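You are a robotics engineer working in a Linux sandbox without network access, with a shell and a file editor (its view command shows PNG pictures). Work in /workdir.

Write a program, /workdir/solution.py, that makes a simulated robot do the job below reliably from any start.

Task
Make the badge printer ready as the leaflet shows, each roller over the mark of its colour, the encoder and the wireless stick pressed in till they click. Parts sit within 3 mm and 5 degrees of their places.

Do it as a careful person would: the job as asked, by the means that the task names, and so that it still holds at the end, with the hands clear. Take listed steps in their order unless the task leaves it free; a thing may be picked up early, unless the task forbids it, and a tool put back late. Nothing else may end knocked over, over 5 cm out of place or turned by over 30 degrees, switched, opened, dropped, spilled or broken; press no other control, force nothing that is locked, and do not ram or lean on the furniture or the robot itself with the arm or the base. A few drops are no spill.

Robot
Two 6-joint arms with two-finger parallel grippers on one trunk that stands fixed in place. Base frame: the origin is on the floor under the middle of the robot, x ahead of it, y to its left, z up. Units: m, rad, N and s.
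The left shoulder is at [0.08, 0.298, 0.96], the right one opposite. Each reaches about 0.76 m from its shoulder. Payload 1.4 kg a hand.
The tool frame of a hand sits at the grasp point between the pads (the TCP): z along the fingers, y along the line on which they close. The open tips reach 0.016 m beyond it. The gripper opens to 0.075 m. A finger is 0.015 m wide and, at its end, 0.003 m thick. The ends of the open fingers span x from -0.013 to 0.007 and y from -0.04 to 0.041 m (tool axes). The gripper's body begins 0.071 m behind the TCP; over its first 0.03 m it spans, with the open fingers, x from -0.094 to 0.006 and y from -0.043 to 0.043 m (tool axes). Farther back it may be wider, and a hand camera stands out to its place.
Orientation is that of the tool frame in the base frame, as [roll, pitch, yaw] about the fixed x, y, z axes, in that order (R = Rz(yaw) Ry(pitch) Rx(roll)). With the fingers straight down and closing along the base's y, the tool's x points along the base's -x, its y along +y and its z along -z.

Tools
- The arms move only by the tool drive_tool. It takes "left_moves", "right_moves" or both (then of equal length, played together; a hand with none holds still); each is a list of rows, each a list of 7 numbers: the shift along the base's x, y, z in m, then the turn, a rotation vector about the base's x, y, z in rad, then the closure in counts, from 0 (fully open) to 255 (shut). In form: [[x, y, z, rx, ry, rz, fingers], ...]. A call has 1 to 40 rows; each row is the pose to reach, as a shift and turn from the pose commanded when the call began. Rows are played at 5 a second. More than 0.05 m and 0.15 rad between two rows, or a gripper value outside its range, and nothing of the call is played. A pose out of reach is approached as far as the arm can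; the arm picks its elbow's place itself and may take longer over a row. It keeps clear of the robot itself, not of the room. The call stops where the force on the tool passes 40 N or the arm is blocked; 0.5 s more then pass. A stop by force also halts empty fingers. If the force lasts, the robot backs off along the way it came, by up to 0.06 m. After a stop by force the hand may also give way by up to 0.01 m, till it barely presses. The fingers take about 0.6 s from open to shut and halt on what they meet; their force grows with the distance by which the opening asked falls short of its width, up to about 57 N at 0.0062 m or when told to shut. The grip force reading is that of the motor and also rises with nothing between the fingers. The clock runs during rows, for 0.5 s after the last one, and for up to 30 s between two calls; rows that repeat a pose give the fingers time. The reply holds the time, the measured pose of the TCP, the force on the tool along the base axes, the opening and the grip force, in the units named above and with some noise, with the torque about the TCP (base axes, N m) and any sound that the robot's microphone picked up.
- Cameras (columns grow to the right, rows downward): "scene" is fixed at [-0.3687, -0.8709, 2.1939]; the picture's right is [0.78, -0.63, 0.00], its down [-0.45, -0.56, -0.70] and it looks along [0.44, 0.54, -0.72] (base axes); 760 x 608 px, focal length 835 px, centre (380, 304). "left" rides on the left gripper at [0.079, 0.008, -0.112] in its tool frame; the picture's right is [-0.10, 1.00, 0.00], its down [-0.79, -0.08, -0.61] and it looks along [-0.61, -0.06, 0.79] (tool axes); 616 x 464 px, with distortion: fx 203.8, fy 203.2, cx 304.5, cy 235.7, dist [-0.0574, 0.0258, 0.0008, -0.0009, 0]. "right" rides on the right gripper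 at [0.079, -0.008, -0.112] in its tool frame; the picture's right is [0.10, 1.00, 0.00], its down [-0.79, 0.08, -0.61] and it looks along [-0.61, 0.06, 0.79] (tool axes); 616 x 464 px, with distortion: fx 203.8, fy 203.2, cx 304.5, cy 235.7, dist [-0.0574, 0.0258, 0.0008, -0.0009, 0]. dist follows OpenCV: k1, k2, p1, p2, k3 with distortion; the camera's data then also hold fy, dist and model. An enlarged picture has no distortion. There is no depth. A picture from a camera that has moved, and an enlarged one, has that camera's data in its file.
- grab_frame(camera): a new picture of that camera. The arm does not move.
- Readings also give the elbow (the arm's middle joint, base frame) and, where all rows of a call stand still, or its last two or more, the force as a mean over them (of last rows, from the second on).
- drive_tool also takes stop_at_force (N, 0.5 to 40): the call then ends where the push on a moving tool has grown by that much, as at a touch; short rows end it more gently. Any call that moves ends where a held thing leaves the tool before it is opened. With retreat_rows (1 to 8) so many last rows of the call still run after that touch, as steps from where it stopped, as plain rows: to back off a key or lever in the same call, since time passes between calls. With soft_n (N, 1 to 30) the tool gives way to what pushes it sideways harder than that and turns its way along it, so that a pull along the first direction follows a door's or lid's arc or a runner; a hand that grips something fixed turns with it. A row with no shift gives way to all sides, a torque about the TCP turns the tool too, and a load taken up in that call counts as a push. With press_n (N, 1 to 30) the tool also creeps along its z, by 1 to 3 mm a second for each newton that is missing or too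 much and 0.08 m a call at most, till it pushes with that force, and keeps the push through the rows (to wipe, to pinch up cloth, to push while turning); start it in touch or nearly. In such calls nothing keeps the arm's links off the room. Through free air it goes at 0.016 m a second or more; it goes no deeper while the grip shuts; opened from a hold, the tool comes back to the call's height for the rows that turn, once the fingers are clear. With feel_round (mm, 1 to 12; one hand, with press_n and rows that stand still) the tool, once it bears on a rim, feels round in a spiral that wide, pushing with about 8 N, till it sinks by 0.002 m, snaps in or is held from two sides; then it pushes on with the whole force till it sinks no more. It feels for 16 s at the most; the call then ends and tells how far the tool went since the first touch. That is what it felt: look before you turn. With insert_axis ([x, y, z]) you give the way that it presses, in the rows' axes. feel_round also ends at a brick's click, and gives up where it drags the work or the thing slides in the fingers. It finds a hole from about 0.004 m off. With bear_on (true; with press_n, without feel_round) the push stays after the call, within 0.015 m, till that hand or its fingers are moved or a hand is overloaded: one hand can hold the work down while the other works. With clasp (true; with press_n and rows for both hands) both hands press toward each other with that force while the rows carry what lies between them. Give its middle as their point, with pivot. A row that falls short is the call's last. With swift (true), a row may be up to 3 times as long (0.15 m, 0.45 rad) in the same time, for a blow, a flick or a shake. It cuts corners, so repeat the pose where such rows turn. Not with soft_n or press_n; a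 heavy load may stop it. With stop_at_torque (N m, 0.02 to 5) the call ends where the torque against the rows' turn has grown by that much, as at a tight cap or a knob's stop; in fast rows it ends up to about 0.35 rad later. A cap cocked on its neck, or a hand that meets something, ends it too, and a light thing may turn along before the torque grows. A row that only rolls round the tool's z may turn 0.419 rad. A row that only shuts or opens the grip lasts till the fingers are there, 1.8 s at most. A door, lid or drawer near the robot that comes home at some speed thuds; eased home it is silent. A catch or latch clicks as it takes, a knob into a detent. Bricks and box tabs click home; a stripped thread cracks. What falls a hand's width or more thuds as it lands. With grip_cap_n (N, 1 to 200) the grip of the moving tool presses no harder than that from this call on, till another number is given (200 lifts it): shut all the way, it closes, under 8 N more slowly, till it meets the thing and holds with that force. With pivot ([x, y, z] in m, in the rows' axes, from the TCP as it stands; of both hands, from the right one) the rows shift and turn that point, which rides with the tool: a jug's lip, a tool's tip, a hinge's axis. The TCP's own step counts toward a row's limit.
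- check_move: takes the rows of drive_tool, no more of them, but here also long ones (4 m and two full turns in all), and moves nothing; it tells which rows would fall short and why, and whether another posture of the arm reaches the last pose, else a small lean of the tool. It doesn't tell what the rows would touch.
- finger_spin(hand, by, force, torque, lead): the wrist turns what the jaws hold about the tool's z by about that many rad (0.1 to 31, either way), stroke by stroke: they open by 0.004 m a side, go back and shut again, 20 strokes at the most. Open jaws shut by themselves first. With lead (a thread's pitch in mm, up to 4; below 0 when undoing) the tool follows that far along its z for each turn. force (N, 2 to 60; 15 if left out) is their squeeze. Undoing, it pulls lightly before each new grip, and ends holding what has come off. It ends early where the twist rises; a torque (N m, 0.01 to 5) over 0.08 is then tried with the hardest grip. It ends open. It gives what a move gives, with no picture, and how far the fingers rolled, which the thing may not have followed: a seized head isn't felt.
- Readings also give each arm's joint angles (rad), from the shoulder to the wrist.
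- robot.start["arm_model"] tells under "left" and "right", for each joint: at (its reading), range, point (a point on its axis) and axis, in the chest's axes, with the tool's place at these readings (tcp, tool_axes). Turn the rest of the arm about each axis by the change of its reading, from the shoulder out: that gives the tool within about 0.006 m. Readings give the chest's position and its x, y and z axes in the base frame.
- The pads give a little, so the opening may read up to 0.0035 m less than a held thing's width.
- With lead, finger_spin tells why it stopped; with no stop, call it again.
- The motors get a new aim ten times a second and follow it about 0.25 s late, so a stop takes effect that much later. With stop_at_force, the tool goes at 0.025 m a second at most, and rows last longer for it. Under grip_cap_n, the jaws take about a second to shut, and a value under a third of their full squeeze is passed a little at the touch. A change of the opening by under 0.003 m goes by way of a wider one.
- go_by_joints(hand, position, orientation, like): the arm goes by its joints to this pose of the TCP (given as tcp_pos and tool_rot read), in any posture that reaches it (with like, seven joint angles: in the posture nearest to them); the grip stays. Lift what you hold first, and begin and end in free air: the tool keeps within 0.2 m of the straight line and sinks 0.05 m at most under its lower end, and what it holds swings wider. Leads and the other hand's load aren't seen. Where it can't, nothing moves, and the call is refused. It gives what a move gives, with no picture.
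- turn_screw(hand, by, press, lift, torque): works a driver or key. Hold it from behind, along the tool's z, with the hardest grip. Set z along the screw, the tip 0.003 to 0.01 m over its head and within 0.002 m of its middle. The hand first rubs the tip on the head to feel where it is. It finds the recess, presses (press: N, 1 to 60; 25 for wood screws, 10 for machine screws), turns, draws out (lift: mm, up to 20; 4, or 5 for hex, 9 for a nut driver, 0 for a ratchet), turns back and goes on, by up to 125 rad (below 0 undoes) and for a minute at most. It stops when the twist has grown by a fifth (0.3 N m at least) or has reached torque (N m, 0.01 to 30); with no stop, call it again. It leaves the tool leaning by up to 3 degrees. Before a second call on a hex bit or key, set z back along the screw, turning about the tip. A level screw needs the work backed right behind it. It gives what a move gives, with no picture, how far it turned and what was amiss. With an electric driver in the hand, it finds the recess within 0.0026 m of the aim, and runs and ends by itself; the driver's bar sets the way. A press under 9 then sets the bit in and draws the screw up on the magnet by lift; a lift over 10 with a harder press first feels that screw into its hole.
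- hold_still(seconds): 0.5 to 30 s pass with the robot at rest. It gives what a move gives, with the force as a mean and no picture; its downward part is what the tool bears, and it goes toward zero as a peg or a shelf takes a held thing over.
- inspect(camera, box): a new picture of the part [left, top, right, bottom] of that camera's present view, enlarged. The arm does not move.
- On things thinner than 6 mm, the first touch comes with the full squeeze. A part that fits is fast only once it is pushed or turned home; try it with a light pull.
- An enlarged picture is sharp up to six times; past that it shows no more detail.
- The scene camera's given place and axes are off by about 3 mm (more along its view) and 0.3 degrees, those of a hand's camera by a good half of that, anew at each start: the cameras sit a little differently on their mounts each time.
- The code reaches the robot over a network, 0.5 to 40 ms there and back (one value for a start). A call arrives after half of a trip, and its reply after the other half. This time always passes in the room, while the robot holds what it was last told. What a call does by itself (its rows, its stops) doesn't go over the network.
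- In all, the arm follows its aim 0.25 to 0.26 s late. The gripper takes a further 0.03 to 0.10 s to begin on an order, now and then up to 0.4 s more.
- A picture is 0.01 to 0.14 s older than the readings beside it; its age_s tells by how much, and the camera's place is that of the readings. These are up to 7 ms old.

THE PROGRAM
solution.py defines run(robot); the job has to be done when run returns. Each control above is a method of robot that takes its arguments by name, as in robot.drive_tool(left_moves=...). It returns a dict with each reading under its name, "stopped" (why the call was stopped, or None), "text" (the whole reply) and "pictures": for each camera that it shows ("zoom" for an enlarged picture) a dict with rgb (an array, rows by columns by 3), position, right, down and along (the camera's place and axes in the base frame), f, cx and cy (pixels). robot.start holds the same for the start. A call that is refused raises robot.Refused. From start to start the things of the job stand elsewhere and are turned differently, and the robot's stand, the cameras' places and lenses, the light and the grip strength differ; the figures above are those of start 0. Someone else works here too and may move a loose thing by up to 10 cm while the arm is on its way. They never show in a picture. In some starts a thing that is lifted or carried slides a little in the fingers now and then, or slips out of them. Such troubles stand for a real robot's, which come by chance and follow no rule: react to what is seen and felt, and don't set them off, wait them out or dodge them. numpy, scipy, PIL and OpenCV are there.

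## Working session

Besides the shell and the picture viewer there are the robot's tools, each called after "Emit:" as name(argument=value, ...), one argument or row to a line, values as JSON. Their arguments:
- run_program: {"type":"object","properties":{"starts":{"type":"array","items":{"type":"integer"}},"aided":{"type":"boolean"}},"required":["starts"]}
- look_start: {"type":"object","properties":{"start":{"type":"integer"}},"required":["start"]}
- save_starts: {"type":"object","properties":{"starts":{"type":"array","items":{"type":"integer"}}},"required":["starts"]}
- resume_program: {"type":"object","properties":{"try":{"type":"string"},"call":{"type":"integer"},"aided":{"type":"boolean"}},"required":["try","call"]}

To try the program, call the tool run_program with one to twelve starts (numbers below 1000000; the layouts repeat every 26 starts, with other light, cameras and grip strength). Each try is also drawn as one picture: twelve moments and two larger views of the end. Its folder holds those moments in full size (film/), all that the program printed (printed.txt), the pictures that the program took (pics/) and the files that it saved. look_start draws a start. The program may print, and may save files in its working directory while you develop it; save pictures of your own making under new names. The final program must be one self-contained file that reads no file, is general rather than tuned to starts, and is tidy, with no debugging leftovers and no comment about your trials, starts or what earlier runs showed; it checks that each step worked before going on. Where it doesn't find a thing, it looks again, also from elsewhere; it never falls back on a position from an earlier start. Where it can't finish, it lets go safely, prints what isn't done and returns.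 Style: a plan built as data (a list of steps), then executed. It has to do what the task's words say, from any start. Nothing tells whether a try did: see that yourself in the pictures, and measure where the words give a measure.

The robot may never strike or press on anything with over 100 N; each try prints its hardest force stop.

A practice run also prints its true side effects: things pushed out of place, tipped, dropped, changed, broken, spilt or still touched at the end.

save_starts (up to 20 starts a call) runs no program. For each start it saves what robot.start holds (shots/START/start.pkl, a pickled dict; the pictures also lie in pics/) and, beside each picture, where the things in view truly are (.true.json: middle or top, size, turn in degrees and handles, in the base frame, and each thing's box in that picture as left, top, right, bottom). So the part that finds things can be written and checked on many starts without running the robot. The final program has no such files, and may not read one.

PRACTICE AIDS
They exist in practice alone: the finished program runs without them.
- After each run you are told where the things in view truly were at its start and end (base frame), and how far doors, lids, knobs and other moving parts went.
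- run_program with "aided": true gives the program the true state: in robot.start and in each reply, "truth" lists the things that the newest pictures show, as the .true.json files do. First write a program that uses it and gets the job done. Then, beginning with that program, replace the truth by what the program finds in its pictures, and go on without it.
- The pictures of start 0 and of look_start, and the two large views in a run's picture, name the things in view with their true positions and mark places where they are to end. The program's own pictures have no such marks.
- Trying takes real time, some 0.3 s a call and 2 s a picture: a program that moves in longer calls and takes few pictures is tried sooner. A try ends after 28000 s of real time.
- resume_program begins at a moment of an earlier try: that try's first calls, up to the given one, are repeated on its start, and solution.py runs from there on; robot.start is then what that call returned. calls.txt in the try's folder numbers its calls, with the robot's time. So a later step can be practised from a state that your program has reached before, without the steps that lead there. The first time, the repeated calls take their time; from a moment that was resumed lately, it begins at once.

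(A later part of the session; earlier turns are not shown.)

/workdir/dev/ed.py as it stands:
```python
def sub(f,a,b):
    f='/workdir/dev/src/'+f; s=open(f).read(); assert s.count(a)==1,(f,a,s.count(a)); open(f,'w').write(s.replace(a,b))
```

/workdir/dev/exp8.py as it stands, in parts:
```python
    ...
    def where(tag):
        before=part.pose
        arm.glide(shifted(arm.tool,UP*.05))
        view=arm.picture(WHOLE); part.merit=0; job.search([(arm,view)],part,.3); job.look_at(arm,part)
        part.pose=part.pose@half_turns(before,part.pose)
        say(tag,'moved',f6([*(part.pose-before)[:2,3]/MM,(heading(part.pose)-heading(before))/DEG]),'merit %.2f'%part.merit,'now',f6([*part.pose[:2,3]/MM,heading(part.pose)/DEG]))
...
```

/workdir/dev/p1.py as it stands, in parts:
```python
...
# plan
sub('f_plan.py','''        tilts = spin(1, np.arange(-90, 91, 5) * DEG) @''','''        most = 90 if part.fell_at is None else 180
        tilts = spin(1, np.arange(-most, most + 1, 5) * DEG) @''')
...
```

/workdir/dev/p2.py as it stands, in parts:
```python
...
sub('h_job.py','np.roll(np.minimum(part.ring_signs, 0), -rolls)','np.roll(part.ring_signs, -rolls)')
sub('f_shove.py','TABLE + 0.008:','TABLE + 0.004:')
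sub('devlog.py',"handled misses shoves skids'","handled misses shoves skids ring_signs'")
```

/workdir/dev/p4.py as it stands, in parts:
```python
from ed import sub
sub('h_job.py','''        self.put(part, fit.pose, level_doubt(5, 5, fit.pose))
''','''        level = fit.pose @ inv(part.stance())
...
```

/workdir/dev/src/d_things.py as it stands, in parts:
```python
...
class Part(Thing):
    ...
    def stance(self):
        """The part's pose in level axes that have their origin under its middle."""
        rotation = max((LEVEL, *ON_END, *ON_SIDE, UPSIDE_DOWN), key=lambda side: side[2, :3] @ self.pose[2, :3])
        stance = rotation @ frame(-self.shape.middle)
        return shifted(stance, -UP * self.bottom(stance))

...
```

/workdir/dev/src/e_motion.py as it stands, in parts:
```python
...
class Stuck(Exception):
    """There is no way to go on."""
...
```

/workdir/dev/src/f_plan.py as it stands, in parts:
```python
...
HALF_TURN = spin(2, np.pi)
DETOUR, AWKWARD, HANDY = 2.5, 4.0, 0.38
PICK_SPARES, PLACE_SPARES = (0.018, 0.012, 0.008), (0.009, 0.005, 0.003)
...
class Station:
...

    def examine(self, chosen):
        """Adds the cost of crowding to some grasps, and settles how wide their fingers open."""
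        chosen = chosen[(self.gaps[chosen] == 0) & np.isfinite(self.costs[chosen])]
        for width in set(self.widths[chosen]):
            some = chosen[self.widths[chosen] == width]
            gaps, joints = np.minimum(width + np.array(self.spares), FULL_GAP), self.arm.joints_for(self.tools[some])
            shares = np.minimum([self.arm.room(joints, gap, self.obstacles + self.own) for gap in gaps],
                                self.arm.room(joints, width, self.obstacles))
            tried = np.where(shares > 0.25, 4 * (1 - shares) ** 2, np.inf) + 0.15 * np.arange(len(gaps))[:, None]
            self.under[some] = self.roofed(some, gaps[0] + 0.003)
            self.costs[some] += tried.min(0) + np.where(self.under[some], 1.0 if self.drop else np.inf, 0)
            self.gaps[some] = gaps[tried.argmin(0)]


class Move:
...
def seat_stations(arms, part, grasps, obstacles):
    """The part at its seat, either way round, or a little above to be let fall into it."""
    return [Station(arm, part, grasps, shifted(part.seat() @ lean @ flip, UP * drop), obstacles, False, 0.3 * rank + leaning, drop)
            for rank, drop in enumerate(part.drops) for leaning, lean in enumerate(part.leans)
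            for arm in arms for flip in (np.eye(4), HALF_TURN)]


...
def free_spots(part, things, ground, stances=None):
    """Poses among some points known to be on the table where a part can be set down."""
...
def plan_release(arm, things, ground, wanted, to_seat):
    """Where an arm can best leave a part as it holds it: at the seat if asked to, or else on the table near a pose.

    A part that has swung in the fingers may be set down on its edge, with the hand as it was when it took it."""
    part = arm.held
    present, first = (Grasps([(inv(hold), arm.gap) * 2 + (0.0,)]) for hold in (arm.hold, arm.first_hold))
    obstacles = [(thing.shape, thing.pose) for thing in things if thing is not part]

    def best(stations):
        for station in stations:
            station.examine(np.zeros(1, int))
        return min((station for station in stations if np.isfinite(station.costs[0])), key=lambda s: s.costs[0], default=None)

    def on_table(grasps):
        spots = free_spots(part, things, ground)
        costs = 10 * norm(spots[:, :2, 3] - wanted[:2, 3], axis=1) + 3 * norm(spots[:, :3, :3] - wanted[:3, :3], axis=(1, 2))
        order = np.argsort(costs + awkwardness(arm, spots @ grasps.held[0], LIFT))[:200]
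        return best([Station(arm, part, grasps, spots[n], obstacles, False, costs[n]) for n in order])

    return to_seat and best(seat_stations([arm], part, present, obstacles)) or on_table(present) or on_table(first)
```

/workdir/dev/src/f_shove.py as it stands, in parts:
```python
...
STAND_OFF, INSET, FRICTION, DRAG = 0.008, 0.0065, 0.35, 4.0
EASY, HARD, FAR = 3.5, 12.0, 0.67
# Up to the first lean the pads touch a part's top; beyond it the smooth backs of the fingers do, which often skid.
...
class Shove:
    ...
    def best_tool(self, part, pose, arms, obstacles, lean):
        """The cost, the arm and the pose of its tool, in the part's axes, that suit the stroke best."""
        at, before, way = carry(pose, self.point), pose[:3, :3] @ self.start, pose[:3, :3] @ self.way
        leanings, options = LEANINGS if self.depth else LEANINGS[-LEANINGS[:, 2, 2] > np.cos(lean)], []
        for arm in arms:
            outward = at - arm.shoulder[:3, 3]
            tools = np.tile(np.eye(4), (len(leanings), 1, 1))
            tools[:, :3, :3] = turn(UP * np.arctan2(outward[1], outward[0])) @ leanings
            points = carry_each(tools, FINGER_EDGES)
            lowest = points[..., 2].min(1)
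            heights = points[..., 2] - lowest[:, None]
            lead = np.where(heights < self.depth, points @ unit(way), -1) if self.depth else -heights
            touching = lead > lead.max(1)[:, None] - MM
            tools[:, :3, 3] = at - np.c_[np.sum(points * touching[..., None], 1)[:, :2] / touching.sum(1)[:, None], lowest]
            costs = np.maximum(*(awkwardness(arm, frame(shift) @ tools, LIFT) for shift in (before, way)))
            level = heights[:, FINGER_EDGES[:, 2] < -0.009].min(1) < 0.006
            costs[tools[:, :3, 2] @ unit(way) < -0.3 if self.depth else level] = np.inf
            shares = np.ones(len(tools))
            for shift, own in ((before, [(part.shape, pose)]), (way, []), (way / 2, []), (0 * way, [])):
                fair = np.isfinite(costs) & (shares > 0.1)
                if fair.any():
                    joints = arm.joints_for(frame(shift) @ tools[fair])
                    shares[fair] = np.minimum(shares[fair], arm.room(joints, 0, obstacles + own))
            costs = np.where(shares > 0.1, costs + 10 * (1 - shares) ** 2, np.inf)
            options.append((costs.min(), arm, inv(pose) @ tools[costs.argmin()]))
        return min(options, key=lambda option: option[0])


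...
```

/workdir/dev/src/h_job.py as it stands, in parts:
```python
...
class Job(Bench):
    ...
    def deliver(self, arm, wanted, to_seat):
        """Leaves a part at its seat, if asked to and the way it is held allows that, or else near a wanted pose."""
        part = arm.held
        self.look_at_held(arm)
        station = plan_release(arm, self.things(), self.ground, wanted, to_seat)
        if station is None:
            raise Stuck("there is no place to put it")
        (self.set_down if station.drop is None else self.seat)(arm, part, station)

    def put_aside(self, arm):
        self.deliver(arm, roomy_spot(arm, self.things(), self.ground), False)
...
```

```bash
cd /workdir/runs; ls | tail -20; grep -a -E "PLAN|RELEASE|SAY|DONE|SHOVE" 039_start137/log.txt | cut -c1-220; echo; grep -a -E "PLAN|RELEASE|SAY|DONE|SHOVE|!!" 039_start193/log.txt | cut -c1-220; cat ../dev/t58.py
```

```text
036_start33
036_start34
036_start37
036_start41
037_start141
037_start43
037_start70
037_start71
038_start167
038_start31
038_start38
038_start39
038_start46
038_start47
039_start137
039_start138
039_start193
039_start45
039_start48
039_start50
SHOVE card stack right top from [715.8 -194.2 169.6] to [704.7 -257.9 154.7] at [-20.5 0.0 20.0] tilt44 [  9.  79.  21.  40. -22. -87.] c20 3s
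SHOVED [708.3 -260.0 163.6]
SHOVE card stack right top from [708.3 -260.0 163.6] to [715.2 -314.4 140.7] at [-20.5 -36.5 20.0] tilt44 [ 3. 73. 39. 24. -4. 93.] c36 4s
SHOVED [706.6 -278.1 158.5]
SHOVE card stack right top from [706.6 -278.1 158.5] to [708.8 -332.9 135.7] at [-20.5 -36.5 20.0] tilt44 [ 1. 73. 39. 24. -4. 92.] c49 1s
SHOVED [699.5 -296.8 152.8]
PLAN feed roller right cost1.1 w22 gap 39 tilt35d q[51 61 49 61 33 75] -> tilt35d q[29 56 47 45 15 25] to [589.1 -65.3 813.4]  c64 0.3s
RELEASE cost0.7 gap29 drop0.003 at[589.3 -66.4 -2.1] wanted [589.1 -65.3 -2.0]
DONE feed roller True [0.2 0.2 0.1 0.0 0.0 0.1] t203
PLAN cleaning roller left cost3.5 w16 gap 34 tilt5d q[-27  58  54  69  -3  -1] -> tilt5d q[-39  61  50  70  -4 -18] to [411.4 -4.3 747.9]  c91 2.7s
RELEASE cost0.0 gap23 dropNone at[411.4 -4.3 -22.5] wanted [411.4 -4.3 -22.5]
PLAN cleaning roller right cost0.9 w16 gap 34 tilt30d q[48 48 75 46 27 66] -> tilt30d q[23 54 49 50 11 21] to [587.6 -116.9 813.8]  c109 0.2s
RELEASE cost0.5 gap17 drop0.0 at[588.0 -116.8 -2.0] wanted [587.6 -116.9 -1.9]
DONE cleaning roller True [0.2 0.2 0.1 0.0 0.0 0.2] t296
PLAN encoder right cost1.8 w18 gap 36 tilt35d q[ -6  57  57  56 -34 -69] -> tilt35d q[26 52 52 44 14 23] to [589.0 -90.1 801.0]  c136 0.1s
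RELEASE cost1.0 gap20 drop0.003 at[588.8 -90.2 -1.9] wanted [589.0 -90.1 -1.9]
DONE encoder True [-0.1 -0.1 -0.0 -0.0 -0.0 0.2] t346
PLAN ribbon cassette left cost4.2 w29 gap 47 tilt50d q[-15  38 102  30 -52 -71] -> tilt50d q[-38  59  44  39 -30 -27] to [588.9 -90.0 828.2]  c164 3.6s
RELEASE cost3.8 gap38 dropNone at[586.4 195.7 0.0] wanted [588.9 -90.0 -1.9]
PLAN ribbon cassette left cost4.1 w29 gap 47 tilt50d q[-6 46 95 -6 -8 -6] -> tilt50d q[-38  58  45  37 -30 -27] to [589.1 -89.6 828.4]  c184 2.2s
RELEASE cost3.8 gap38 dropNone at[586.4 195.7 0.0] wanted [589.1 -89.6 -2.1]
PLAN ribbon cassette left cost4.1 w29 gap 47 tilt50d q[-6 46 95 -6 -8 -6] -> tilt50d q[-38  58  46  37 -30 -27] to [589.0 -89.8 828.5]  c201 2.2s
RELEASE cost3.8 gap38 dropNone at[586.4 195.7 0.0] wanted [589.0 -89.8 -2.1]
PLAN ribbon cassette left cost4.1 w29 gap 47 tilt50d q[-6 46 95 -7 -8 -6] -> tilt50d q[-38  58  46  37 -30 -27] to [589.0 -89.9 828.6]  c218 2.1s
RELEASE cost1.3 gap38 drop0.003 at[589.0 -89.9 -2.1] wanted [589.0 -89.9 -2.1]
DONE ribbon cassette True [-0.3 -0.3 -0.1 -0.0 -0.1 0.5] t490
PLAN hood left cost2.6 w56 gap 74 tilt65d q[ -7  52  79 -11  -9  -4] -> tilt65d q[-44  57  50  20 -42 -23] to [588.8 -89.5 798.8]  c244 0.5s
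RELEASE cost1.3 gap64 drop0.0 at[588.9 -89.5 -2.1] wanted [588.8 -89.5 -2.1]
DONE hood True [0.2 -0.1 -0.3 0.0 -0.1 -0.1] t555
PLAN hopper right cost0.9 w2 gap 19 tilt25d q[-24  27 104  33 -19 -47] -> tilt25d q[ 6 47 55 53  2  6] to [584.0 -220.3 798.6]  c280 0.3s
SAY hopper: it has been moved
PLAN hopper right cost0.9 w2 gap 19 tilt25d q[-31  38  86  43 -21 -54] -> tilt25d q[ 6 47 55 53  2  7] to [584.1 -220.1 798.7]  c284 0.3s
RELEASE cost0.1 gap11 drop0.0 at[584.2 -220.1 -2.1] wanted [584.1 -220.1 -2.1]
DONE hopper True [0.5 -0.2 -0.2 -0.0 0.0 -0.1] t601
PLAN card stack right cost12.1 w61 gap 75 skew-17/-10 tilt51d q[ -7  66  48  25 -33 -44] -> tilt50d q[  7  37 101  35 -50 -81] to [411.4 -129.3 740.0]  c302 15.5s
RELEASE cost1.2 gap66 dropNone at[411.4 -129.3 180.0] wanted [411.4 -129.3 180.0]
PLAN card stack right cost4.3 w54 gap 72 tilt25u q[ 11  39 101  36 -25 102] -> tilt25u q[ -2  62  31  84 -26  89] to [584.9 -219.9 843.9]  c320 30.3s
RELEASE cost4.2 gap62 drop0.042 at[584.9 -219.9 177.9] wanted [584.9 -219.9 177.9]
DONE card stack True [-0.5 -0.3 0.1 0.0 -0.0 -0.0] t727
PLAN card weight right cost0.4 w28 gap 46 tilt25d q[-15  55  58  68 -25 -89] -> tilt25d q[11 49 51 56  4 11] to [584.9 -220.0 822.0]  c351 0.2s
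RELEASE cost0.2 gap36 drop0.0 at[584.9 -220.0 -2.0] wanted [584.9 -220.0 -2.0]
DONE card weight True [-0.0 -0.0 0.0 0.0 0.0 -0.0] t777
PLAN hopper lid right cost0.4 w36 gap 54 tilt25d q[ 12  28 111  18   7  17] -> tilt25d q[11 49 47 61  4 11] to [585.1 -220.0 845.1]  c376 0.3s
RELEASE cost0.2 gap44 drop0.0 at[585.2 -219.9 177.9] wanted [585.1 -220.0 177.9]
DONE hopper lid True [-0.3 0.2 0.1 -0.0 -0.0 -0.1] t815
PLAN catcher right cost4.8 w60 gap 75 tilt30d q[-5 62 48 43 11 22] -> tilt30d q[ 26  30 107  21 -21 -38] to [411.4 -79.3 740.0]  c395 9.9s
RELEASE cost0.2 gap68 dropNone at[411.4 -79.3 157.5] wanted [411.4 -79.3 157.5]
PLAN catcher left cost1.3 w3 gap 20 tilt35d q[-45  44  85  22 -16 -20] -> tilt35d q[-23  54  51  47 -16 -20] to [593.7 41.4 799.6]  c411 0.3s
RELEASE cost0.3 gap11 drop0.0 at[593.8 41.4 178.0] wanted [593.7 41.4 178.0]
DONE catcher True [-0.2 0.4 0.0 -0.0 -0.1 0.1] t904
PLAN wireless stick right cost1.3 w18 gap 36 tilt45d q[ 31  32 108   0  20  23] -> tilt45d q[43 55 49 40 28 35] to [545.7 43.2 799.8]  c433 0.2s
RELEASE cost0.7 gap26 drop0.0 at[545.7 43.2 -2.0] wanted [545.7 43.2 -2.0]
DONE wireless stick True [-0.2 -0.0 -0.0 0.0 -0.0 -0.1] t954
SAY The printer is ready.

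SHOVE encoder left top from [694.3 310.3 49.7] to [706.8 379.1 48.9] at [0.0 2.5 20.0] tilt36 [  -1.   70.   34.   53.  -27. -107.] c26 18s
SHOVED [699.1 313.8 49.6]
SHOVE encoder left top from [699.1 313.8 49.6] to [711.9 382.6 48.4] at [-6.0 0.0 20.0] tilt36 [  -1.   71.   33.   54.  -27. -107.] c49 21s
SHOVED [700.1 312.4 49.2]
SHOVE encoder left top from [700.1 312.4 49.2] to [713.4 381.1 48.0] at [-6.0 0.0 20.0] tilt36 [  -2.   70.   33.   54.  -28. -107.] c69 18s
   !! ['stopped in row 4 (left hand): the force on the tool passed its limit at 40 N (the readings are from after the stop); the commanded pose is now the measured one']
SAY encoder: stopped in row 4 (left hand): the force on the tool passed its limit at 40 N (the readings are from after the stop); the commanded pose is now the measured one
SHOVE encoder left top from [699.3 312.8 49.6] to [711.9 381.6 48.8] at [0.0 2.5 20.0] tilt34 [  2.  69.  37.  47. -18. -91.] c74 17s
SHOVED [719.2 374.3 47.8]
SHOVE encoder left top from [719.2 374.3 47.8] to [697.8 441.0 48.3] at [0.0 -2.5 20.0] tilt44 [ 7. 75. 26. 39.  9. 41.] c94 4s
SHOVED [714.7 389.7 48.6]
SHOVE encoder left top from [714.7 389.7 48.6] to [692.7 455.6 51.9] at [8.5 -2.5 20.0] tilt40 [10. 75. 27. 45. 18. 90.] c113 4s
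SHOVED [694.6 453.2 53.9]
PLAN feed roller left cost0.5 w22 gap 39 tilt25d q[ 17  33 101  26   9  23] -> tilt25d q[-6 52 53 54 -4 -4] to [591.3 243.4 810.8]  c127 0.2s
RELEASE cost0.2 gap29 drop0.0 at[591.1 243.6 -1.7] wanted [591.3 243.4 -1.6]
DONE feed roller True [0.0 0.4 0.0 -0.0 -0.0 -0.1] t406
PLAN cleaning roller left cost0.6 w16 gap 34 tilt25d q[24 38 93 31 12 29] -> tilt25d q[-11  53  49  56  -6 -10] to [589.6 191.6 813.9]  c149 0.2s
RELEASE cost0.5 gap23 drop0.003 at[589.2 191.8 -1.7] wanted [589.6 191.6 -1.7]
DONE cleaning roller True [0.1 0.2 -0.0 -0.0 0.0 0.0] t446
PLAN encoder left cost7.8 w35 gap 53 skew20/0 tilt55d q[20 71 43 20 27 22] -> tilt55d q[ 13  49  82  36 -55 -70] to [477.8 507.7 740.0]  c174 2.7s
RELEASE cost2.7 gap42 dropNone at[377.8 482.7 180.0] wanted [477.8 507.7 180.0]
PLAN encoder left cost1.1 w18 gap 36 tilt25d q[ 33  28 111  22  11  30] -> tilt25d q[-8 51 52 55 -5 -7] to [590.3 217.9 801.2]  c194 0.1s
RELEASE cost0.7 gap19 drop0.0 at[590.1 218.0 178.4] wanted [590.3 217.9 178.4]
   !! ['heard: snap']
DONE encoder True [0.1 0.0 -0.0 -0.0 0.0 -0.0] t540
PLAN ribbon cassette left cost2.0 w29 gap 47 tilt25d q[ -8  26 113  33 -24 -63] -> tilt25d q[-3 49 50 59 -2 -2] to [590.1 217.9 828.3]  c225 0.4s
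RELEASE cost0.9 gap38 drop0.003 at[590.3 217.8 -1.6] wanted [590.1 217.9 -1.6]
DONE ribbon cassette True [-0.1 0.0 -0.5 0.0 -0.0 0.1] t579
PLAN hood left cost0.4 w56 gap 74 tilt30d q[45 46 64 66 27 75] -> tilt30d q[-9 44 55 54 -5 -7] to [590.2 217.8 798.5]  c247 0.6s
RELEASE cost0.3 gap64 drop0.0 at[590.1 217.9 178.4] wanted [590.2 217.8 178.3]
DONE hood True [0.1 -0.2 -0.5 -0.0 -0.0 -0.1] t635
PLAN hopper right cost2.7 w2 gap 19 tilt50d q[ 19  31 105  50  45 104] -> tilt50d q[39 60 40 33 26 29] to [586.3 86.9 798.1]  c277 0.6s
RELEASE cost1.2 gap11 drop0.0 at[586.2 86.9 178.3] wanted [586.3 86.9 178.4]
DONE hopper True [-0.6 -0.3 -0.2 0.0 -0.1 -0.2] t692
PLAN card stack right cost6.2 w54 gap 72 tilt40d q[30 58 58 25 17 28] -> tilt50u q[  4  60  65  46 -54  95] to [527.8 -92.3 783.0] STAND c308 35.6s
RELEASE cost2.6 gap62 dropNone at[527.8 -92.3 0.0] wanted [527.8 -92.3 0.0]
PLAN card stack right cost2.6 w54 gap 72 tilt15u q[ 13  55  56  61 -19 102] -> tilt75d q[ 24  64  45   7 -64 -27] to [585.9 85.3 843.8]  c326 1.6s
RELEASE cost2.6 gap62 drop0.042 at[585.9 85.3 178.1] wanted [585.9 85.3 178.1]
DONE card stack True [0.1 -0.1 0.2 -0.0 -0.0 0.1] t816
PLAN card weight right cost3.9 w28 gap 46 tilt55d q[25 52 78  7 39 41] -> tilt55d q[44 62 36 33 32 31] to [585.9 85.2 828.0]  c358 0.6s
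RELEASE cost2.6 gap36 drop0.006 at[586.1 85.1 178.1] wanted [585.9 85.2 178.1]
DONE card weight True [0.0 -0.0 0.0 -0.0 -0.0 -0.0] t861
PLAN hopper lid left cost1.0 w36 gap 54 tilt35d q[-36  31 110   7   6  11] -> tilt35d q[-23  49  49  52 -14 -19] to [586.2 85.0 845.0]  c383 0.3s
RELEASE cost0.4 gap44 drop0.0 at[586.2 85.1 178.1] wanted [586.2 85.0 178.0]
DONE hopper lid True [-0.0 0.4 -0.2 -0.0 -0.0 0.0] t909
PLAN catcher left cost1.1 w3 gap 20 tilt30d q[-47  59  52  42  -7 -10] -> tilt30d q[12 49 59 46  5 11] to [593.1 345.8 799.2]  c406 0.4s
RELEASE cost0.2 gap11 drop0.0 at[592.9 345.8 178.4] wanted [593.1 345.8 178.3]
DONE catcher True [0.1 0.1 0.1 0.0 -0.1 -0.1] t962
PLAN wireless stick left cost0.1 w18 gap 36 tilt15d q[-21  32  95  43  -8 -26] -> tilt15d q[ 7 49 52 66  0  7] to [544.7 347.2 799.3]  c438 0.2s
RELEASE cost0.1 gap26 drop0.0 at[544.7 347.1 -1.6] wanted [544.7 347.2 -1.6]
   !! ['heard: snap']
DONE wireless stick True [-0.6 0.2 -0.2 -0.0 -0.0 0.0] t1007
SAY The printer is ready.
# noisy offline shove sequences, then the move plan
from t53 import *
s=int(sys.argv[1]); name=sys.argv[2]
for seed in map(int,sys.argv[3:]):
    rng=np.random.default_rng(seed); b=world(s); part=b.parts[name]
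    for t in b.things():
        if t is not b.printer: t.pose=t.pose@flat(*rng.normal(size=2)*.0015,0,0)
    for a in b.arms: a.correct(np.r_[rng.normal(size=3)*.002,np.zeros(3),0,0,rng.normal(size=4)*1.5*DEG,np.zeros(12)])
    later=b.scene_for(part); print('seed',seed)
    for k in range(14):
        t0=time.time(); bound=min(EASY+.5+k/2,HARD) if k else HARD
        if any(can_take(part,part.pose,Grasps.of(part,a),b.arms,later,bound) for a in ((),b.arms)): break
        for lean in DRAG_LEANS:
            r=plan_shove(part,b.arms,b.things(),b.ground,later,lean)
            if r: break
        if r is None: print('   none %.0fs'%(time.time()-t0)); break
        sh,arm,tool=r; T=part.pose@tool
        print('  at',np.round(part.pose[:2,3],3),'%.0f'%(heading(part.pose)/DEG),'top' if not sh.depth else 'side',np.round(sh.point*1000),np.round(part.pose[:3,:3]@sh.way*1000)[:2],'tilt %.0f'%(np.arccos(-T[2,2])/DEG),np.round(arm.joints_for(T)/DEG),'room %.2f'%arm.room(arm.joints_for(T)[None],0,b.scene(part))[0],'%.0fs'%(time.time()-t0),flush=True)
        part.pose=part.pose@sh.poses[-1]@flat(*rng.normal(size=2)*.003,0,rng.normal()*.05)
    for q in b.parts.values():
        if q is part: break
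        q.pose=q.seat()
    print('  end',np.round(part.pose[:2,3],3),'%.0f'%(heading(part.pose)/DEG),solve(b,part),flush=True)
```

```bash
cd /workdir/runs; grep -a -n -B7 -A1 -E "RELEASE cost(3.8|1.3) gap38" 039_start137/log.txt | cut -c1-200; cat ../dev/t53.py | head -60
```

```text
296-  l p8 dq[0.1 4.3 0.4 -5.0 0.2 0.2] miss[0.0 0.3 -0.0 0.2 -0.2 -0.1] mm[-1.4 0.9 -1.6] gap46.5 t369 c172 
297-  l p5 dq[-0.4 0.0 0.0 0.0 -0.7 -1.0] miss[-0.0 0.0 -0.0 0.0 -0.0 0.2] mm[0.0 0.0 0.0] gap46.5 t371 c173 
298-  fingers 0.0 -> 29.5
299-  l p8 dq[-0.0 -5.8 -0.7 6.5 -0.0 -0.0] miss[-0.0 -0.1 -0.4 0.4 -0.0 -0.0] mm[1.5 -0.5 1.8] gap29.5 t376 c175 
300-    pic63 ribbon cassette q0.76 n176 d[-0.5 0.4 0.6 0.2 1.1 -0.1] sd[1.9 0.9 1.8 1.2 2.0 1.2]
301-    pic63 ribbon cassette q0.76 n176 d[-0.5 0.4 0.6 0.2 1.1 -0.1] sd[4.6 0.9 4.1 1.2 7.0 1.2]
302-    pic63 ribbon cassette q0.76 n177 d[-0.5 0.4 0.6 0.2 1.1 -0.1] sd[9.0 2.1 8.3 5.0 12.0 5.0]
303:RELEASE cost3.8 gap38 dropNone at[586.4 195.7 0.0] wanted [588.9 -90.0 -1.9]
304-  l p28 dq[8.0 9.1 -5.6 -38.0 43.8 63.8] miss[-0.0 0.2 -0.0 0.2 0.0 -0.0] mm[-1.3 0.0 -2.4] gap29.5 t383 c177 
--
324-    pic69 ribbon cassette q0.57 n151 d[1.6 -0.5 -1.0 0.0 -0.1 -0.0] sd[3.7 3.7 3.6 0.6 0.6 0.6]
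325-  l p8 dq[0.0 4.3 -0.3 -4.1 0.5 0.2] miss[0.1 0.0 0.0 0.2 0.2 0.0] mm[-0.6 0.4 -0.6] gap46.5 t402 c190 
326-  fingers 0.0 -> 29.7
327-  l p8 dq[0.0 -5.7 -0.0 5.7 0.0 0.0] miss[0.1 -0.1 -0.1 0.1 0.1 -0.0] mm[0.2 0.3 0.7] gap29.7 t407 c192 
328-    pic70 ribbon cassette q0.62 n144 d[-0.2 0.3 0.8 0.4 0.1 0.2] sd[1.9 0.9 1.8 1.2 2.0 1.2]
329-    pic70 ribbon cassette q0.62 n144 d[-0.2 0.3 0.8 0.4 0.1 0.3] sd[4.6 0.9 4.1 1.2 7.0 1.2]
330-    pic70 ribbon cassette q0.62 n144 d[-0.2 0.3 0.8 0.4 0.0 0.3] sd[9.0 2.1 8.3 5.0 12.0 5.0]
331:RELEASE cost3.8 gap38 dropNone at[586.4 195.7 0.0] wanted [589.1 -89.6 -2.1]
332-  l p28 dq[-0.3 1.6 0.5 -2.3 -0.6 -0.7] miss[0.0 0.0 0.2 -0.2 -0.2 -0.0] mm[-0.7 0.7 -0.8] gap29.7 t412 c194 
--
352-    pic76 ribbon cassette q0.56 n149 d[1.2 -0.5 -0.5 0.3 0.0 0.3] sd[3.7 3.7 3.6 0.6 0.6 0.6]
353-  l p8 dq[0.0 4.3 -0.2 -4.2 0.5 0.2] miss[-0.0 0.2 -0.1 -0.1 -0.1 -0.1] mm[0.3 -0.1 -0.6] gap46.7 t430 c207 
354-  fingers 0.0 -> 29.7
355-  l p8 dq[0.0 -5.7 0.0 5.7 0.0 0.0] miss[0.0 0.0 0.1 -0.2 0.1 -0.0] mm[-0.1 0.0 -0.2] gap29.7 t435 c209 
356-    pic77 ribbon cassette q0.65 n154 d[-0.9 -0.0 0.9 0.3 0.2 -0.3] sd[1.9 0.9 1.8 1.2 2.0 1.2]
357-    pic77 ribbon cassette q0.64 n152 d[-1.1 0.1 1.0 0.3 0.2 -0.1] sd[4.6 0.9 4.1 1.2 7.0 1.2]
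358-    pic77 ribbon cassette q0.64 n150 d[-1.1 0.0 1.0 0.4 0.2 -0.1] sd[9.0 2.1 8.3 5.0 12.0 5.0]
359:RELEASE cost3.8 gap38 dropNone at[586.4 195.7 0.0] wanted [589.0 -89.8 -2.1]
360-  l p28 dq[-0.2 1.5 0.2 -1.6 -0.3 -0.5] miss[-0.1 0.0 -0.4 0.5 -0.2 -0.2] mm[0.5 -0.5 0.5] gap29.7 t439 c211 
--
381-  l p5 dq[0.0 0.0 0.0 -0.7 0.4 0.2] miss[0.0 -0.0 -0.1 0.1 -0.0 0.1] mm[0.2 0.2 0.3] gap46.7 t457 c224 
382-  l p8 dq[-0.1 4.3 -0.5 -3.3 -0.3 0.1] miss[-0.0 -0.1 0.3 -0.6 -0.1 0.0] mm[0.4 0.1 0.9] gap46.7 t460 c225 
383-  fingers 0.0 -> 29.7
384-  l p8 dq[0.0 -5.7 -0.0 5.8 0.0 0.0] miss[-0.0 0.2 -0.1 0.0 0.0 0.0] mm[-0.3 -0.3 -1.5] gap29.7 t465 c227 
385-    pic84 ribbon cassette q0.62 n148 d[-1.1 -0.1 -1.0 0.1 0.8 -0.5] sd[1.9 0.9 1.8 1.2 2.0 1.2]
386-    pic84 ribbon cassette q0.62 n148 d[-1.1 -0.1 -1.0 0.1 0.8 -0.4] sd[4.6 0.9 4.1 1.2 7.0 1.2]
387-    pic84 ribbon cassette q0.63 n148 d[-1.1 -0.1 -1.0 0.1 0.8 -0.5] sd[9.0 2.1 8.3 5.0 12.0 5.0]
388:RELEASE cost1.3 gap38 drop0.003 at[589.0 -89.9 -2.1] wanted [589.0 -89.9 -2.1]
389-  l p28 dq[-31.3 15.0 -52.7 43.3 -22.8 -21.3] miss[-0.1 -0.0 0.2 -0.5 0.2 0.0] mm[-0.4 -2.3 -0.4] gap29.7 t470 c229 REL[-0.9 -3.0 35.5 -0.5 -0.3 -0.3]
from sim import *
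def solve(b,p):
    o=''; seat=p.seat(); t0=time.time()
    for leg in range(4):
        m=plan_move(p,b.arms,b.things(),b.ground)
        if m is None: o+='FAIL'; break
        p.pose=m.target.pose; seated=m.target.drop is not None
        o+='%s%.1f w%d %s>%s'%(m.arm.name[0].upper(),m.cost,m.met_width/MM+.5,descr(m,m.source.pose@m.met),descr(m,m.target.pose@m.held))+' up%d'%np.argmax(np.abs(m.target.pose[2,:3]))+' skew'*int(m.met_width!=m.held_width)
        if seated: break
        o+=' + '
    return o+' %.0fs'%(time.time()-t0)
def at_turn(s,name):
    b=world(s); part=b.parts[name]
    for p in b.parts.values():
        if p is part: break
        p.pose=p.seat()
    part.fall(); return b,part
if __name__=='__main__':
  if sys.argv[1]=='known':
    b,p=at_turn(7,'feed roller'); p.pose=flat(.509,-.118+.012,.751,87*DEG); print(b.holders[1].pose[:2,3],b.printer.pose[:2,3]); p.pose[0,3]=b.printer.pose[0,3]-.079; print(solve(b,p))
    b,p=at_turn(4,'card stack'); p.pose=flat(.379,-.239,.767,0)@spin(1,np.pi/2)@frame((0,0,-.01)); print(solve(b,p))
  else:
    name=sys.argv[1]; rng=np.random.default_rng(1)
    for s in map(int,sys.argv[2:]):
        b,p=at_turn(s,name); home=p.pose; spots=free_spots(p,b.things(),b.ground)
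        if p.tumbles: spots=spots[np.abs(spots[:,2,2])<.5]
        spots=spots[norm(spots[:,:2,3]-home[:2,3],axis=1)<.12]
        for k in rng.choice(len(spots),3):
            p.pose=spots[k]; print(s,name,np.round(p.pose[:2,3],2),'up',np.round(p.pose[2,:3]),'z->%d'%(np.arctan2(p.pose[1,2],p.pose[0,2])/DEG),solve(b,p),flush=True)
```

```bash
cd /workdir/runs; for d in 02[5-9]_* 03*; do n=$(grep -a -c regrasp $d/printed.txt 2>/dev/null); [ "$n" != "0" ] && echo $d $(grep -a regrasp $d/printed.txt | tr '\n' ' '); done; for d in 03[3-9]*; do grep -a -H -E "^t[0-9]+ " $d/printed.txt | grep -a -v -E "ready|regrasp" | cut -c1-150; done
```

```text
029_start23 t270 regrasp ribbon cassette
031_start23 t2154 regrasp card stack
039_start137 t376 regrasp ribbon cassette t407 regrasp ribbon cassette t435 regrasp ribbon cassette
036_start37/printed.txt:t643 encoder: it does not go in
036_start37/printed.txt:t668 encoder: the fingers missed it
036_start37/printed.txt:t697 Stopped: no grasp reaches it. Not done: press the encoder in till it clicks; put the ribbon cassette in; put t
037_start141/printed.txt:t127 encoder: it has rolled over
037_start141/printed.txt:t145 encoder: it is not where it was
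037_start141/printed.txt:t206 encoder: it has rolled over
037_start141/printed.txt:t222 encoder: it has rolled over
037_start141/printed.txt:t415 encoder: it has rolled over
037_start141/printed.txt:t415 Stopped: no grasp reaches it. Not done: press the encoder in till it clicks; put the ribbon cassette in; put t
038_start167/printed.txt:t932 wireless stick: it is not where it was
038_start167/printed.txt:t964 wireless stick: it is not where it was
038_start167/printed.txt:t995 wireless stick: it is not where it was
038_start167/printed.txt:t1027 wireless stick: it is not where it was
038_start167/printed.txt:t1058 wireless stick: it is not where it was
038_start31/printed.txt:t377 card stack: it slipped out of the fingers
038_start38/printed.txt:t560 card weight: it slipped out of the fingers
039_start137/printed.txt:t567 hopper: it has been moved
039_start138/printed.txt:t373 hood: it has been moved
039_start193/printed.txt:t239 encoder: stopped in row 4 (left hand): the force on the tool passed its limit at 40 N (the readings are from a
039_start45/printed.txt:t1006 wireless stick: it does not go in
039_start45/printed.txt:t1006 Stopped: there is no place to put it. Not done: press the wireless stick in till it clicks
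039_start48/printed.txt:t369 hopper: it slipped out of the fingers
```

```bash
cd /workdir/dev; cp -r src src_bak11; python - <<'P'
from ed import sub
sub('f_plan.py','''    def examine(self, chosen):
        """Adds the cost of crowding to some grasps, and settles how wide their fingers open."""''','''    def examine(self, chosen, least=SNUG):
        """Adds the cost of crowding to some grasps, and settles how wide their fingers open."""''')
sub('f_plan.py','np.where(shares > 0.25, 4 * (1 - shares) ** 2, np.inf)','np.where(shares > least, 4 * (1 - shares) ** 2, np.inf)')
sub('f_plan.py','DETOUR, AWKWARD, HANDY = 2.5, 4.0, 0.38','DETOUR, AWKWARD, HANDY, SNUG = 2.5, 4.0, 0.38, 0.25')
sub('f_plan.py','station.examine(np.zeros(1, int))','station.examine(np.zeros(1, int), 0.0)')
sub('f_plan.py','''    def on_table(grasps):
        spots = free_spots(part, things, ground)
''','''    def on_table(grasps, stances=None):
        spots = free_spots(part, things, ground, stances)
''')
sub('f_plan.py','''    return to_seat and best(seat_stations([arm], part, present, obstacles)) or on_table(present) or on_table(first)''',
'''    seat = best(seat_stations([arm], part, present, obstacles)) if to_seat else None
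    return seat or on_table(present) or on_table(first) or on_table(present, [part.stance()])''')
sub('h_job.py','''            raise Stuck("there is no place to put it")
''','''            raise Stuck("there is no place to put it")
        if to_seat and station.drop is None:
            part.bad_holds.append(arm.hold)
''')
sub('f_shove.py','fair = np.isfinite(costs) & (shares > 0.1)','fair = np.isfinite(costs) & (shares > LEAST_ROOM)')
sub('f_shove.py','costs = np.where(shares > 0.1, costs','costs = np.where(shares > LEAST_ROOM, costs')
sub('f_shove.py','EASY, HARD, FAR = 3.5, 12.0, 0.67','EASY, HARD, FAR, LEAST_ROOM = 3.5, 12.0, 0.67, 0.35')
P
cat sim.py | head -50; ./mk.sh devlog.py; grep -a -l "^SHOVE " ../runs/03*/log.txt | while read f; do s=$(echo $f | sed 's/.*start\([0-9]*\).*/\1/'); echo L$((s%26)) $f $(grep -a "^SHOVE " $f | awk '{print $2}' | sort | uniq -c | tr '\n' ' '); done | sort
```

```text
from lib import *
D=os.path.dirname(os.path.abspath(__file__)) if '__file__' in globals() else '.'
LAY={int(k):v for k,v in json.load(open('/workdir/dev/layouts.json')).items()}
LAY[4].update({'badge printer':dict(centre=[0.58,0.13,.79],yaw=-90),'stick stand':dict(LAY[4]['wireless stick'])})
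LAY[8].update({'badge printer':dict(centre=[0.53,0.18,.79],yaw=-90)})
LF={int(k):v for k,v in json.load(open('/workdir/dev/leaflets.json')).items()}
NAMES={'feed roller':'feed roller','cleaning roller':'cleaning roller','encoder':'card encoder','ribbon cassette':'ribbon cassette','hood':'printer hood','hopper':'card hopper','card stack':'blank card stack','card weight':'card weight','hopper lid':'hopper lid','catcher':'card catcher','wireless stick':'wireless stick','printer':'badge printer','roller rest':'roller rest','stick stand':'stick stand'}
class R:
    def __init__(s,n): s.start=pickle.load(open('/workdir/shots/%d/start.pkl'%n,'rb'))
def world(s):
    L=LAY[s%26]; b=Bench(R(s))
    for t in b.stock:
        if t.name=='leaflet': x,y,a=LF[s%26]; t.pose=b.printer.pose@flat(x*MM,y*MM,0,a*DEG); continue
        e=L[NAMES[t.name]]; c=e['centre']
        t.pose=flat(c[0],c[1],{'feed roller':.757,'cleaning roller':.757,'wireless stick':.75}.get(t.name,.74),(e['yaw']+90)*DEG)
    b.ground=np.concatenate([carry(t.pose,t.block.corners)[:,:2] for t in b.things()])
    return b
def descr(m,T):
    q=postures(m.arm.side,T)
    return 't%d%s/b%d'%(np.arccos(-T[2,2])/DEG+.5,'du'[int(T[2,0]>0)],q[2]/DEG)
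if __name__=='__main__':
  for s in [int(a) for a in sys.argv[1:]] or range(26):
    b=world(s); t0=time.time(); out=[]
    for p in b.parts.values():
        seat=p.seat(); o=p.name.split()[-1][:4]+':'
        for leg in range(3):
            m=plan_move(p,b.arms,b.things(),b.ground)
            if m is None: o+='FAIL'; break
            p.pose=m.target.pose; seated=norm(p.pose[:2,3]-seat[:2,3])<.002; drop=p.pose[2,3]-seat[2,3] if seated else 0
            o+='%s%.1f w%d %s>%s'%(m.arm.name[0].upper(),m.cost,m.met_width/MM+.5,descr(m,m.source.pose@m.met),descr(m,m.target.pose@m.held))+' STAND'*int(m.target.pose[2,2]<.5)+(' d%d'%(drop/MM+.5) if drop>1e-4 else '')+(' skew%d/%d'%((np.arctan2(m.met[1,1],m.met[0,1])/DEG+45.5)%90-45,round(np.arcsin(m.met[2,1])/DEG)) if m.met_width!=m.held_width else '')
            if seated: break
            o+=' + '
        if m is None or m.cost>3.5 or leg: out.append(o)
        p.pose=seat
    print(s,'P(%.2f,%.2f)'%tuple(b.printer.pose[:2,3]),'%.0fs'%(time.time()-t0),' | '.join(out),flush=True)
def taking_cost(part,pose,grasps,arms,obstacles,bound):
    least=np.inf
    for arm in arms:
        station=Station(arm,part,grasps,pose,obstacles,True); station.examine(np.flatnonzero(grasps.costs+station.costs<bound)); least=min(least,np.min(grasps.costs+station.costs))
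    return least
L11 ../runs/036_start37/log.txt 5 encoder 4 none
L11 ../runs/037_start141/log.txt 8 encoder 2 none
L11 ../runs/038_start167/log.txt 8 encoder
L11 ../runs/039_start193/log.txt 6 encoder
L7 ../runs/036_start33/log.txt 2 card
L7 ../runs/039_start137/log.txt 3 card
L8 ../runs/036_start34/log.txt 2 card
L8 ../runs/039_start138/log.txt 2 card 1 none
```

```bash
cd /workdir/dev; (timeout 560 python t58.py 11 encoder 1 2 3 > o1.txt 2>&1 &) ; timeout 560 sh -c "python t58.py 7 'card stack' 1 2; python t58.py 8 'card stack' 1 2; python t58.py 11 encoder 4" > o2.txt 2>&1; cat o1.txt o2.txt
```

```text
seed 1
  at [0.69 0.33] 51 top [ 0.  0. 20.] [ 5. 30.] tilt 34 [ 2. 71. 32. 46.  5. 41.] room 0.55 24s
  at [0.69 0.36] 51 top [-6.  0. 20.] [11. 69.] tilt 32 [  5.  68.  40.  46. -18. -92.] room 0.41 11s
  at [0.7  0.43] 48 side [-10.   9.   8.] [ 17. -15.] tilt 50 [ 23.  76.  41.  24.  28. -66.] room 1.00 2s
  end [0.71 0.42] 80 L7.9 w30 t50d/b34>t50d/b102 up2 + L1.4 w18 t20d/b51>t20d/b46 up2 5s
seed 2
  at [0.69 0.33] 51 top [ 0.  0. 20.] [ 5. 30.] tilt 36 [ 3. 70. 32. 41.  8. 42.] room 0.37 36s
  at [0.69 0.36] 49 top [ 0.  0. 20.] [ 6. 29.] tilt 32 [  5.  71.  32.  47. -16. -91.] room 0.56 22s
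  at [0.7  0.39] 53 top [ 0. -3. 20.] [-28.  64.] tilt 30 [ 12.  77.  23.  49.   1. -91.] room 0.49 12s
  end [0.67 0.45] 57 L6.8 w30 t55d/b39>t55d/b106 up2 + L1.5 w18 t25d/b54>t25d/b57 up2 5s
seed 3
  at [0.69 0.33] 51 top [ 0.  0. 20.] [ 5. 30.] tilt 36 [ 2. 69. 36. 40.  8. 42.] room 0.37 33s
  at [0.69 0.36] 51 top [-8.  0. 20.] [11. 69.] tilt 32 [  4.  67.  39.  45. -16. -91.] room 0.41 14s
  at [0.7  0.43] 52 top [ 0. -3. 20.] [-55.  44.] tilt 42 [ 16.  69.  42.  27.   2. -62.] room 0.73 2s
  end [0.64 0.47] 51 L5.8 w34 t35d/b41>t35d/b75 up2 skew 4s
seed 1
  at [ 0.71 -0.17] -8 top [ 20. -37.  20.] [-10. -69.] tilt 40 [  6.  76.  25.  43. -18. -89.] room 0.78 6s
  at [ 0.71 -0.24] -19 top [ 20. -37.  20.] [-52. -46.] tilt 44 [ -0.  66.  46.  28. -20. -88.] room 1.00 5s
  end [ 0.67 -0.29] -39 R5.9 w54 t50d/b35>t50d/b33 up2 41s
seed 2
  at [ 0.72 -0.17] -8 top [20.  0. 20.] [-10. -69.] tilt 42 [ 12.  78.  25.  38.  -9. -78.] room 1.00 5s
  at [ 0.7  -0.24] -25 top [20.  0. 20.] [-29. -64.] tilt 44 [ -3.  73.  39.  28. -16.  75.] room 1.00 5s
  end [ 0.68 -0.3 ] -36 R6.1 w64 t45d/b40>t45d/b33 up2 skew 43s
seed 1
  at [ 0.79 -0.16] 29 top [-20.  37.  20.] [-61. -34.] tilt 44 [ 12.  82.  20.  35.  12. 106.] room 1.00 2s
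  at [ 0.74 -0.19] 48 top [ 0.  0. 20.] [-68.  14.] tilt 44 [  9.  71.  42.  24.  12. 106.] room 1.00 1s
  end [ 0.67 -0.17] 47 R4.3 w58 t55d/b42>t55d/b46 up2 skew 59s
seed 2
  at [ 0.79 -0.16] 29 top [-20.  37.  20.] [-61. -34.] tilt 44 [ 12.  84.  19.  37.   9. 103.] room 1.00 2s
  at [ 0.74 -0.19] 47 top [ 0. 37. 20.] [-67. -20.] tilt 44 [ 10.  69.  43.  30. -22. -92.] room 1.00 1s
  end [ 0.68 -0.2 ] 69 R2.7 w54 t50d/b49>t50d/b39 up2 1s
seed 4
  at [0.68 0.33] 51 top [ 0.  0. 20.] [ 5. 30.] tilt 34 [ 3. 70. 32. 47.  7. 42.] room 0.44 22s
  at [0.69 0.36] 49 top [ 0.  0. 20.] [ 6. 29.] tilt 30 [  6.  70.  32.  53. -16. -91.] room 0.68 13s
  at [0.69 0.39] 48 top [ 0. -3. 20.] [-22.  66.] tilt 36 [ 8. 74. 23. 49.  7. 42.] room 1.00 5s
  end [0.68 0.46] 48 L7.8 w35 t50d/b39>t50d/b102 up2 skew + L1.4 w18 t20d/b51>t20d/b46 up2 2s
```

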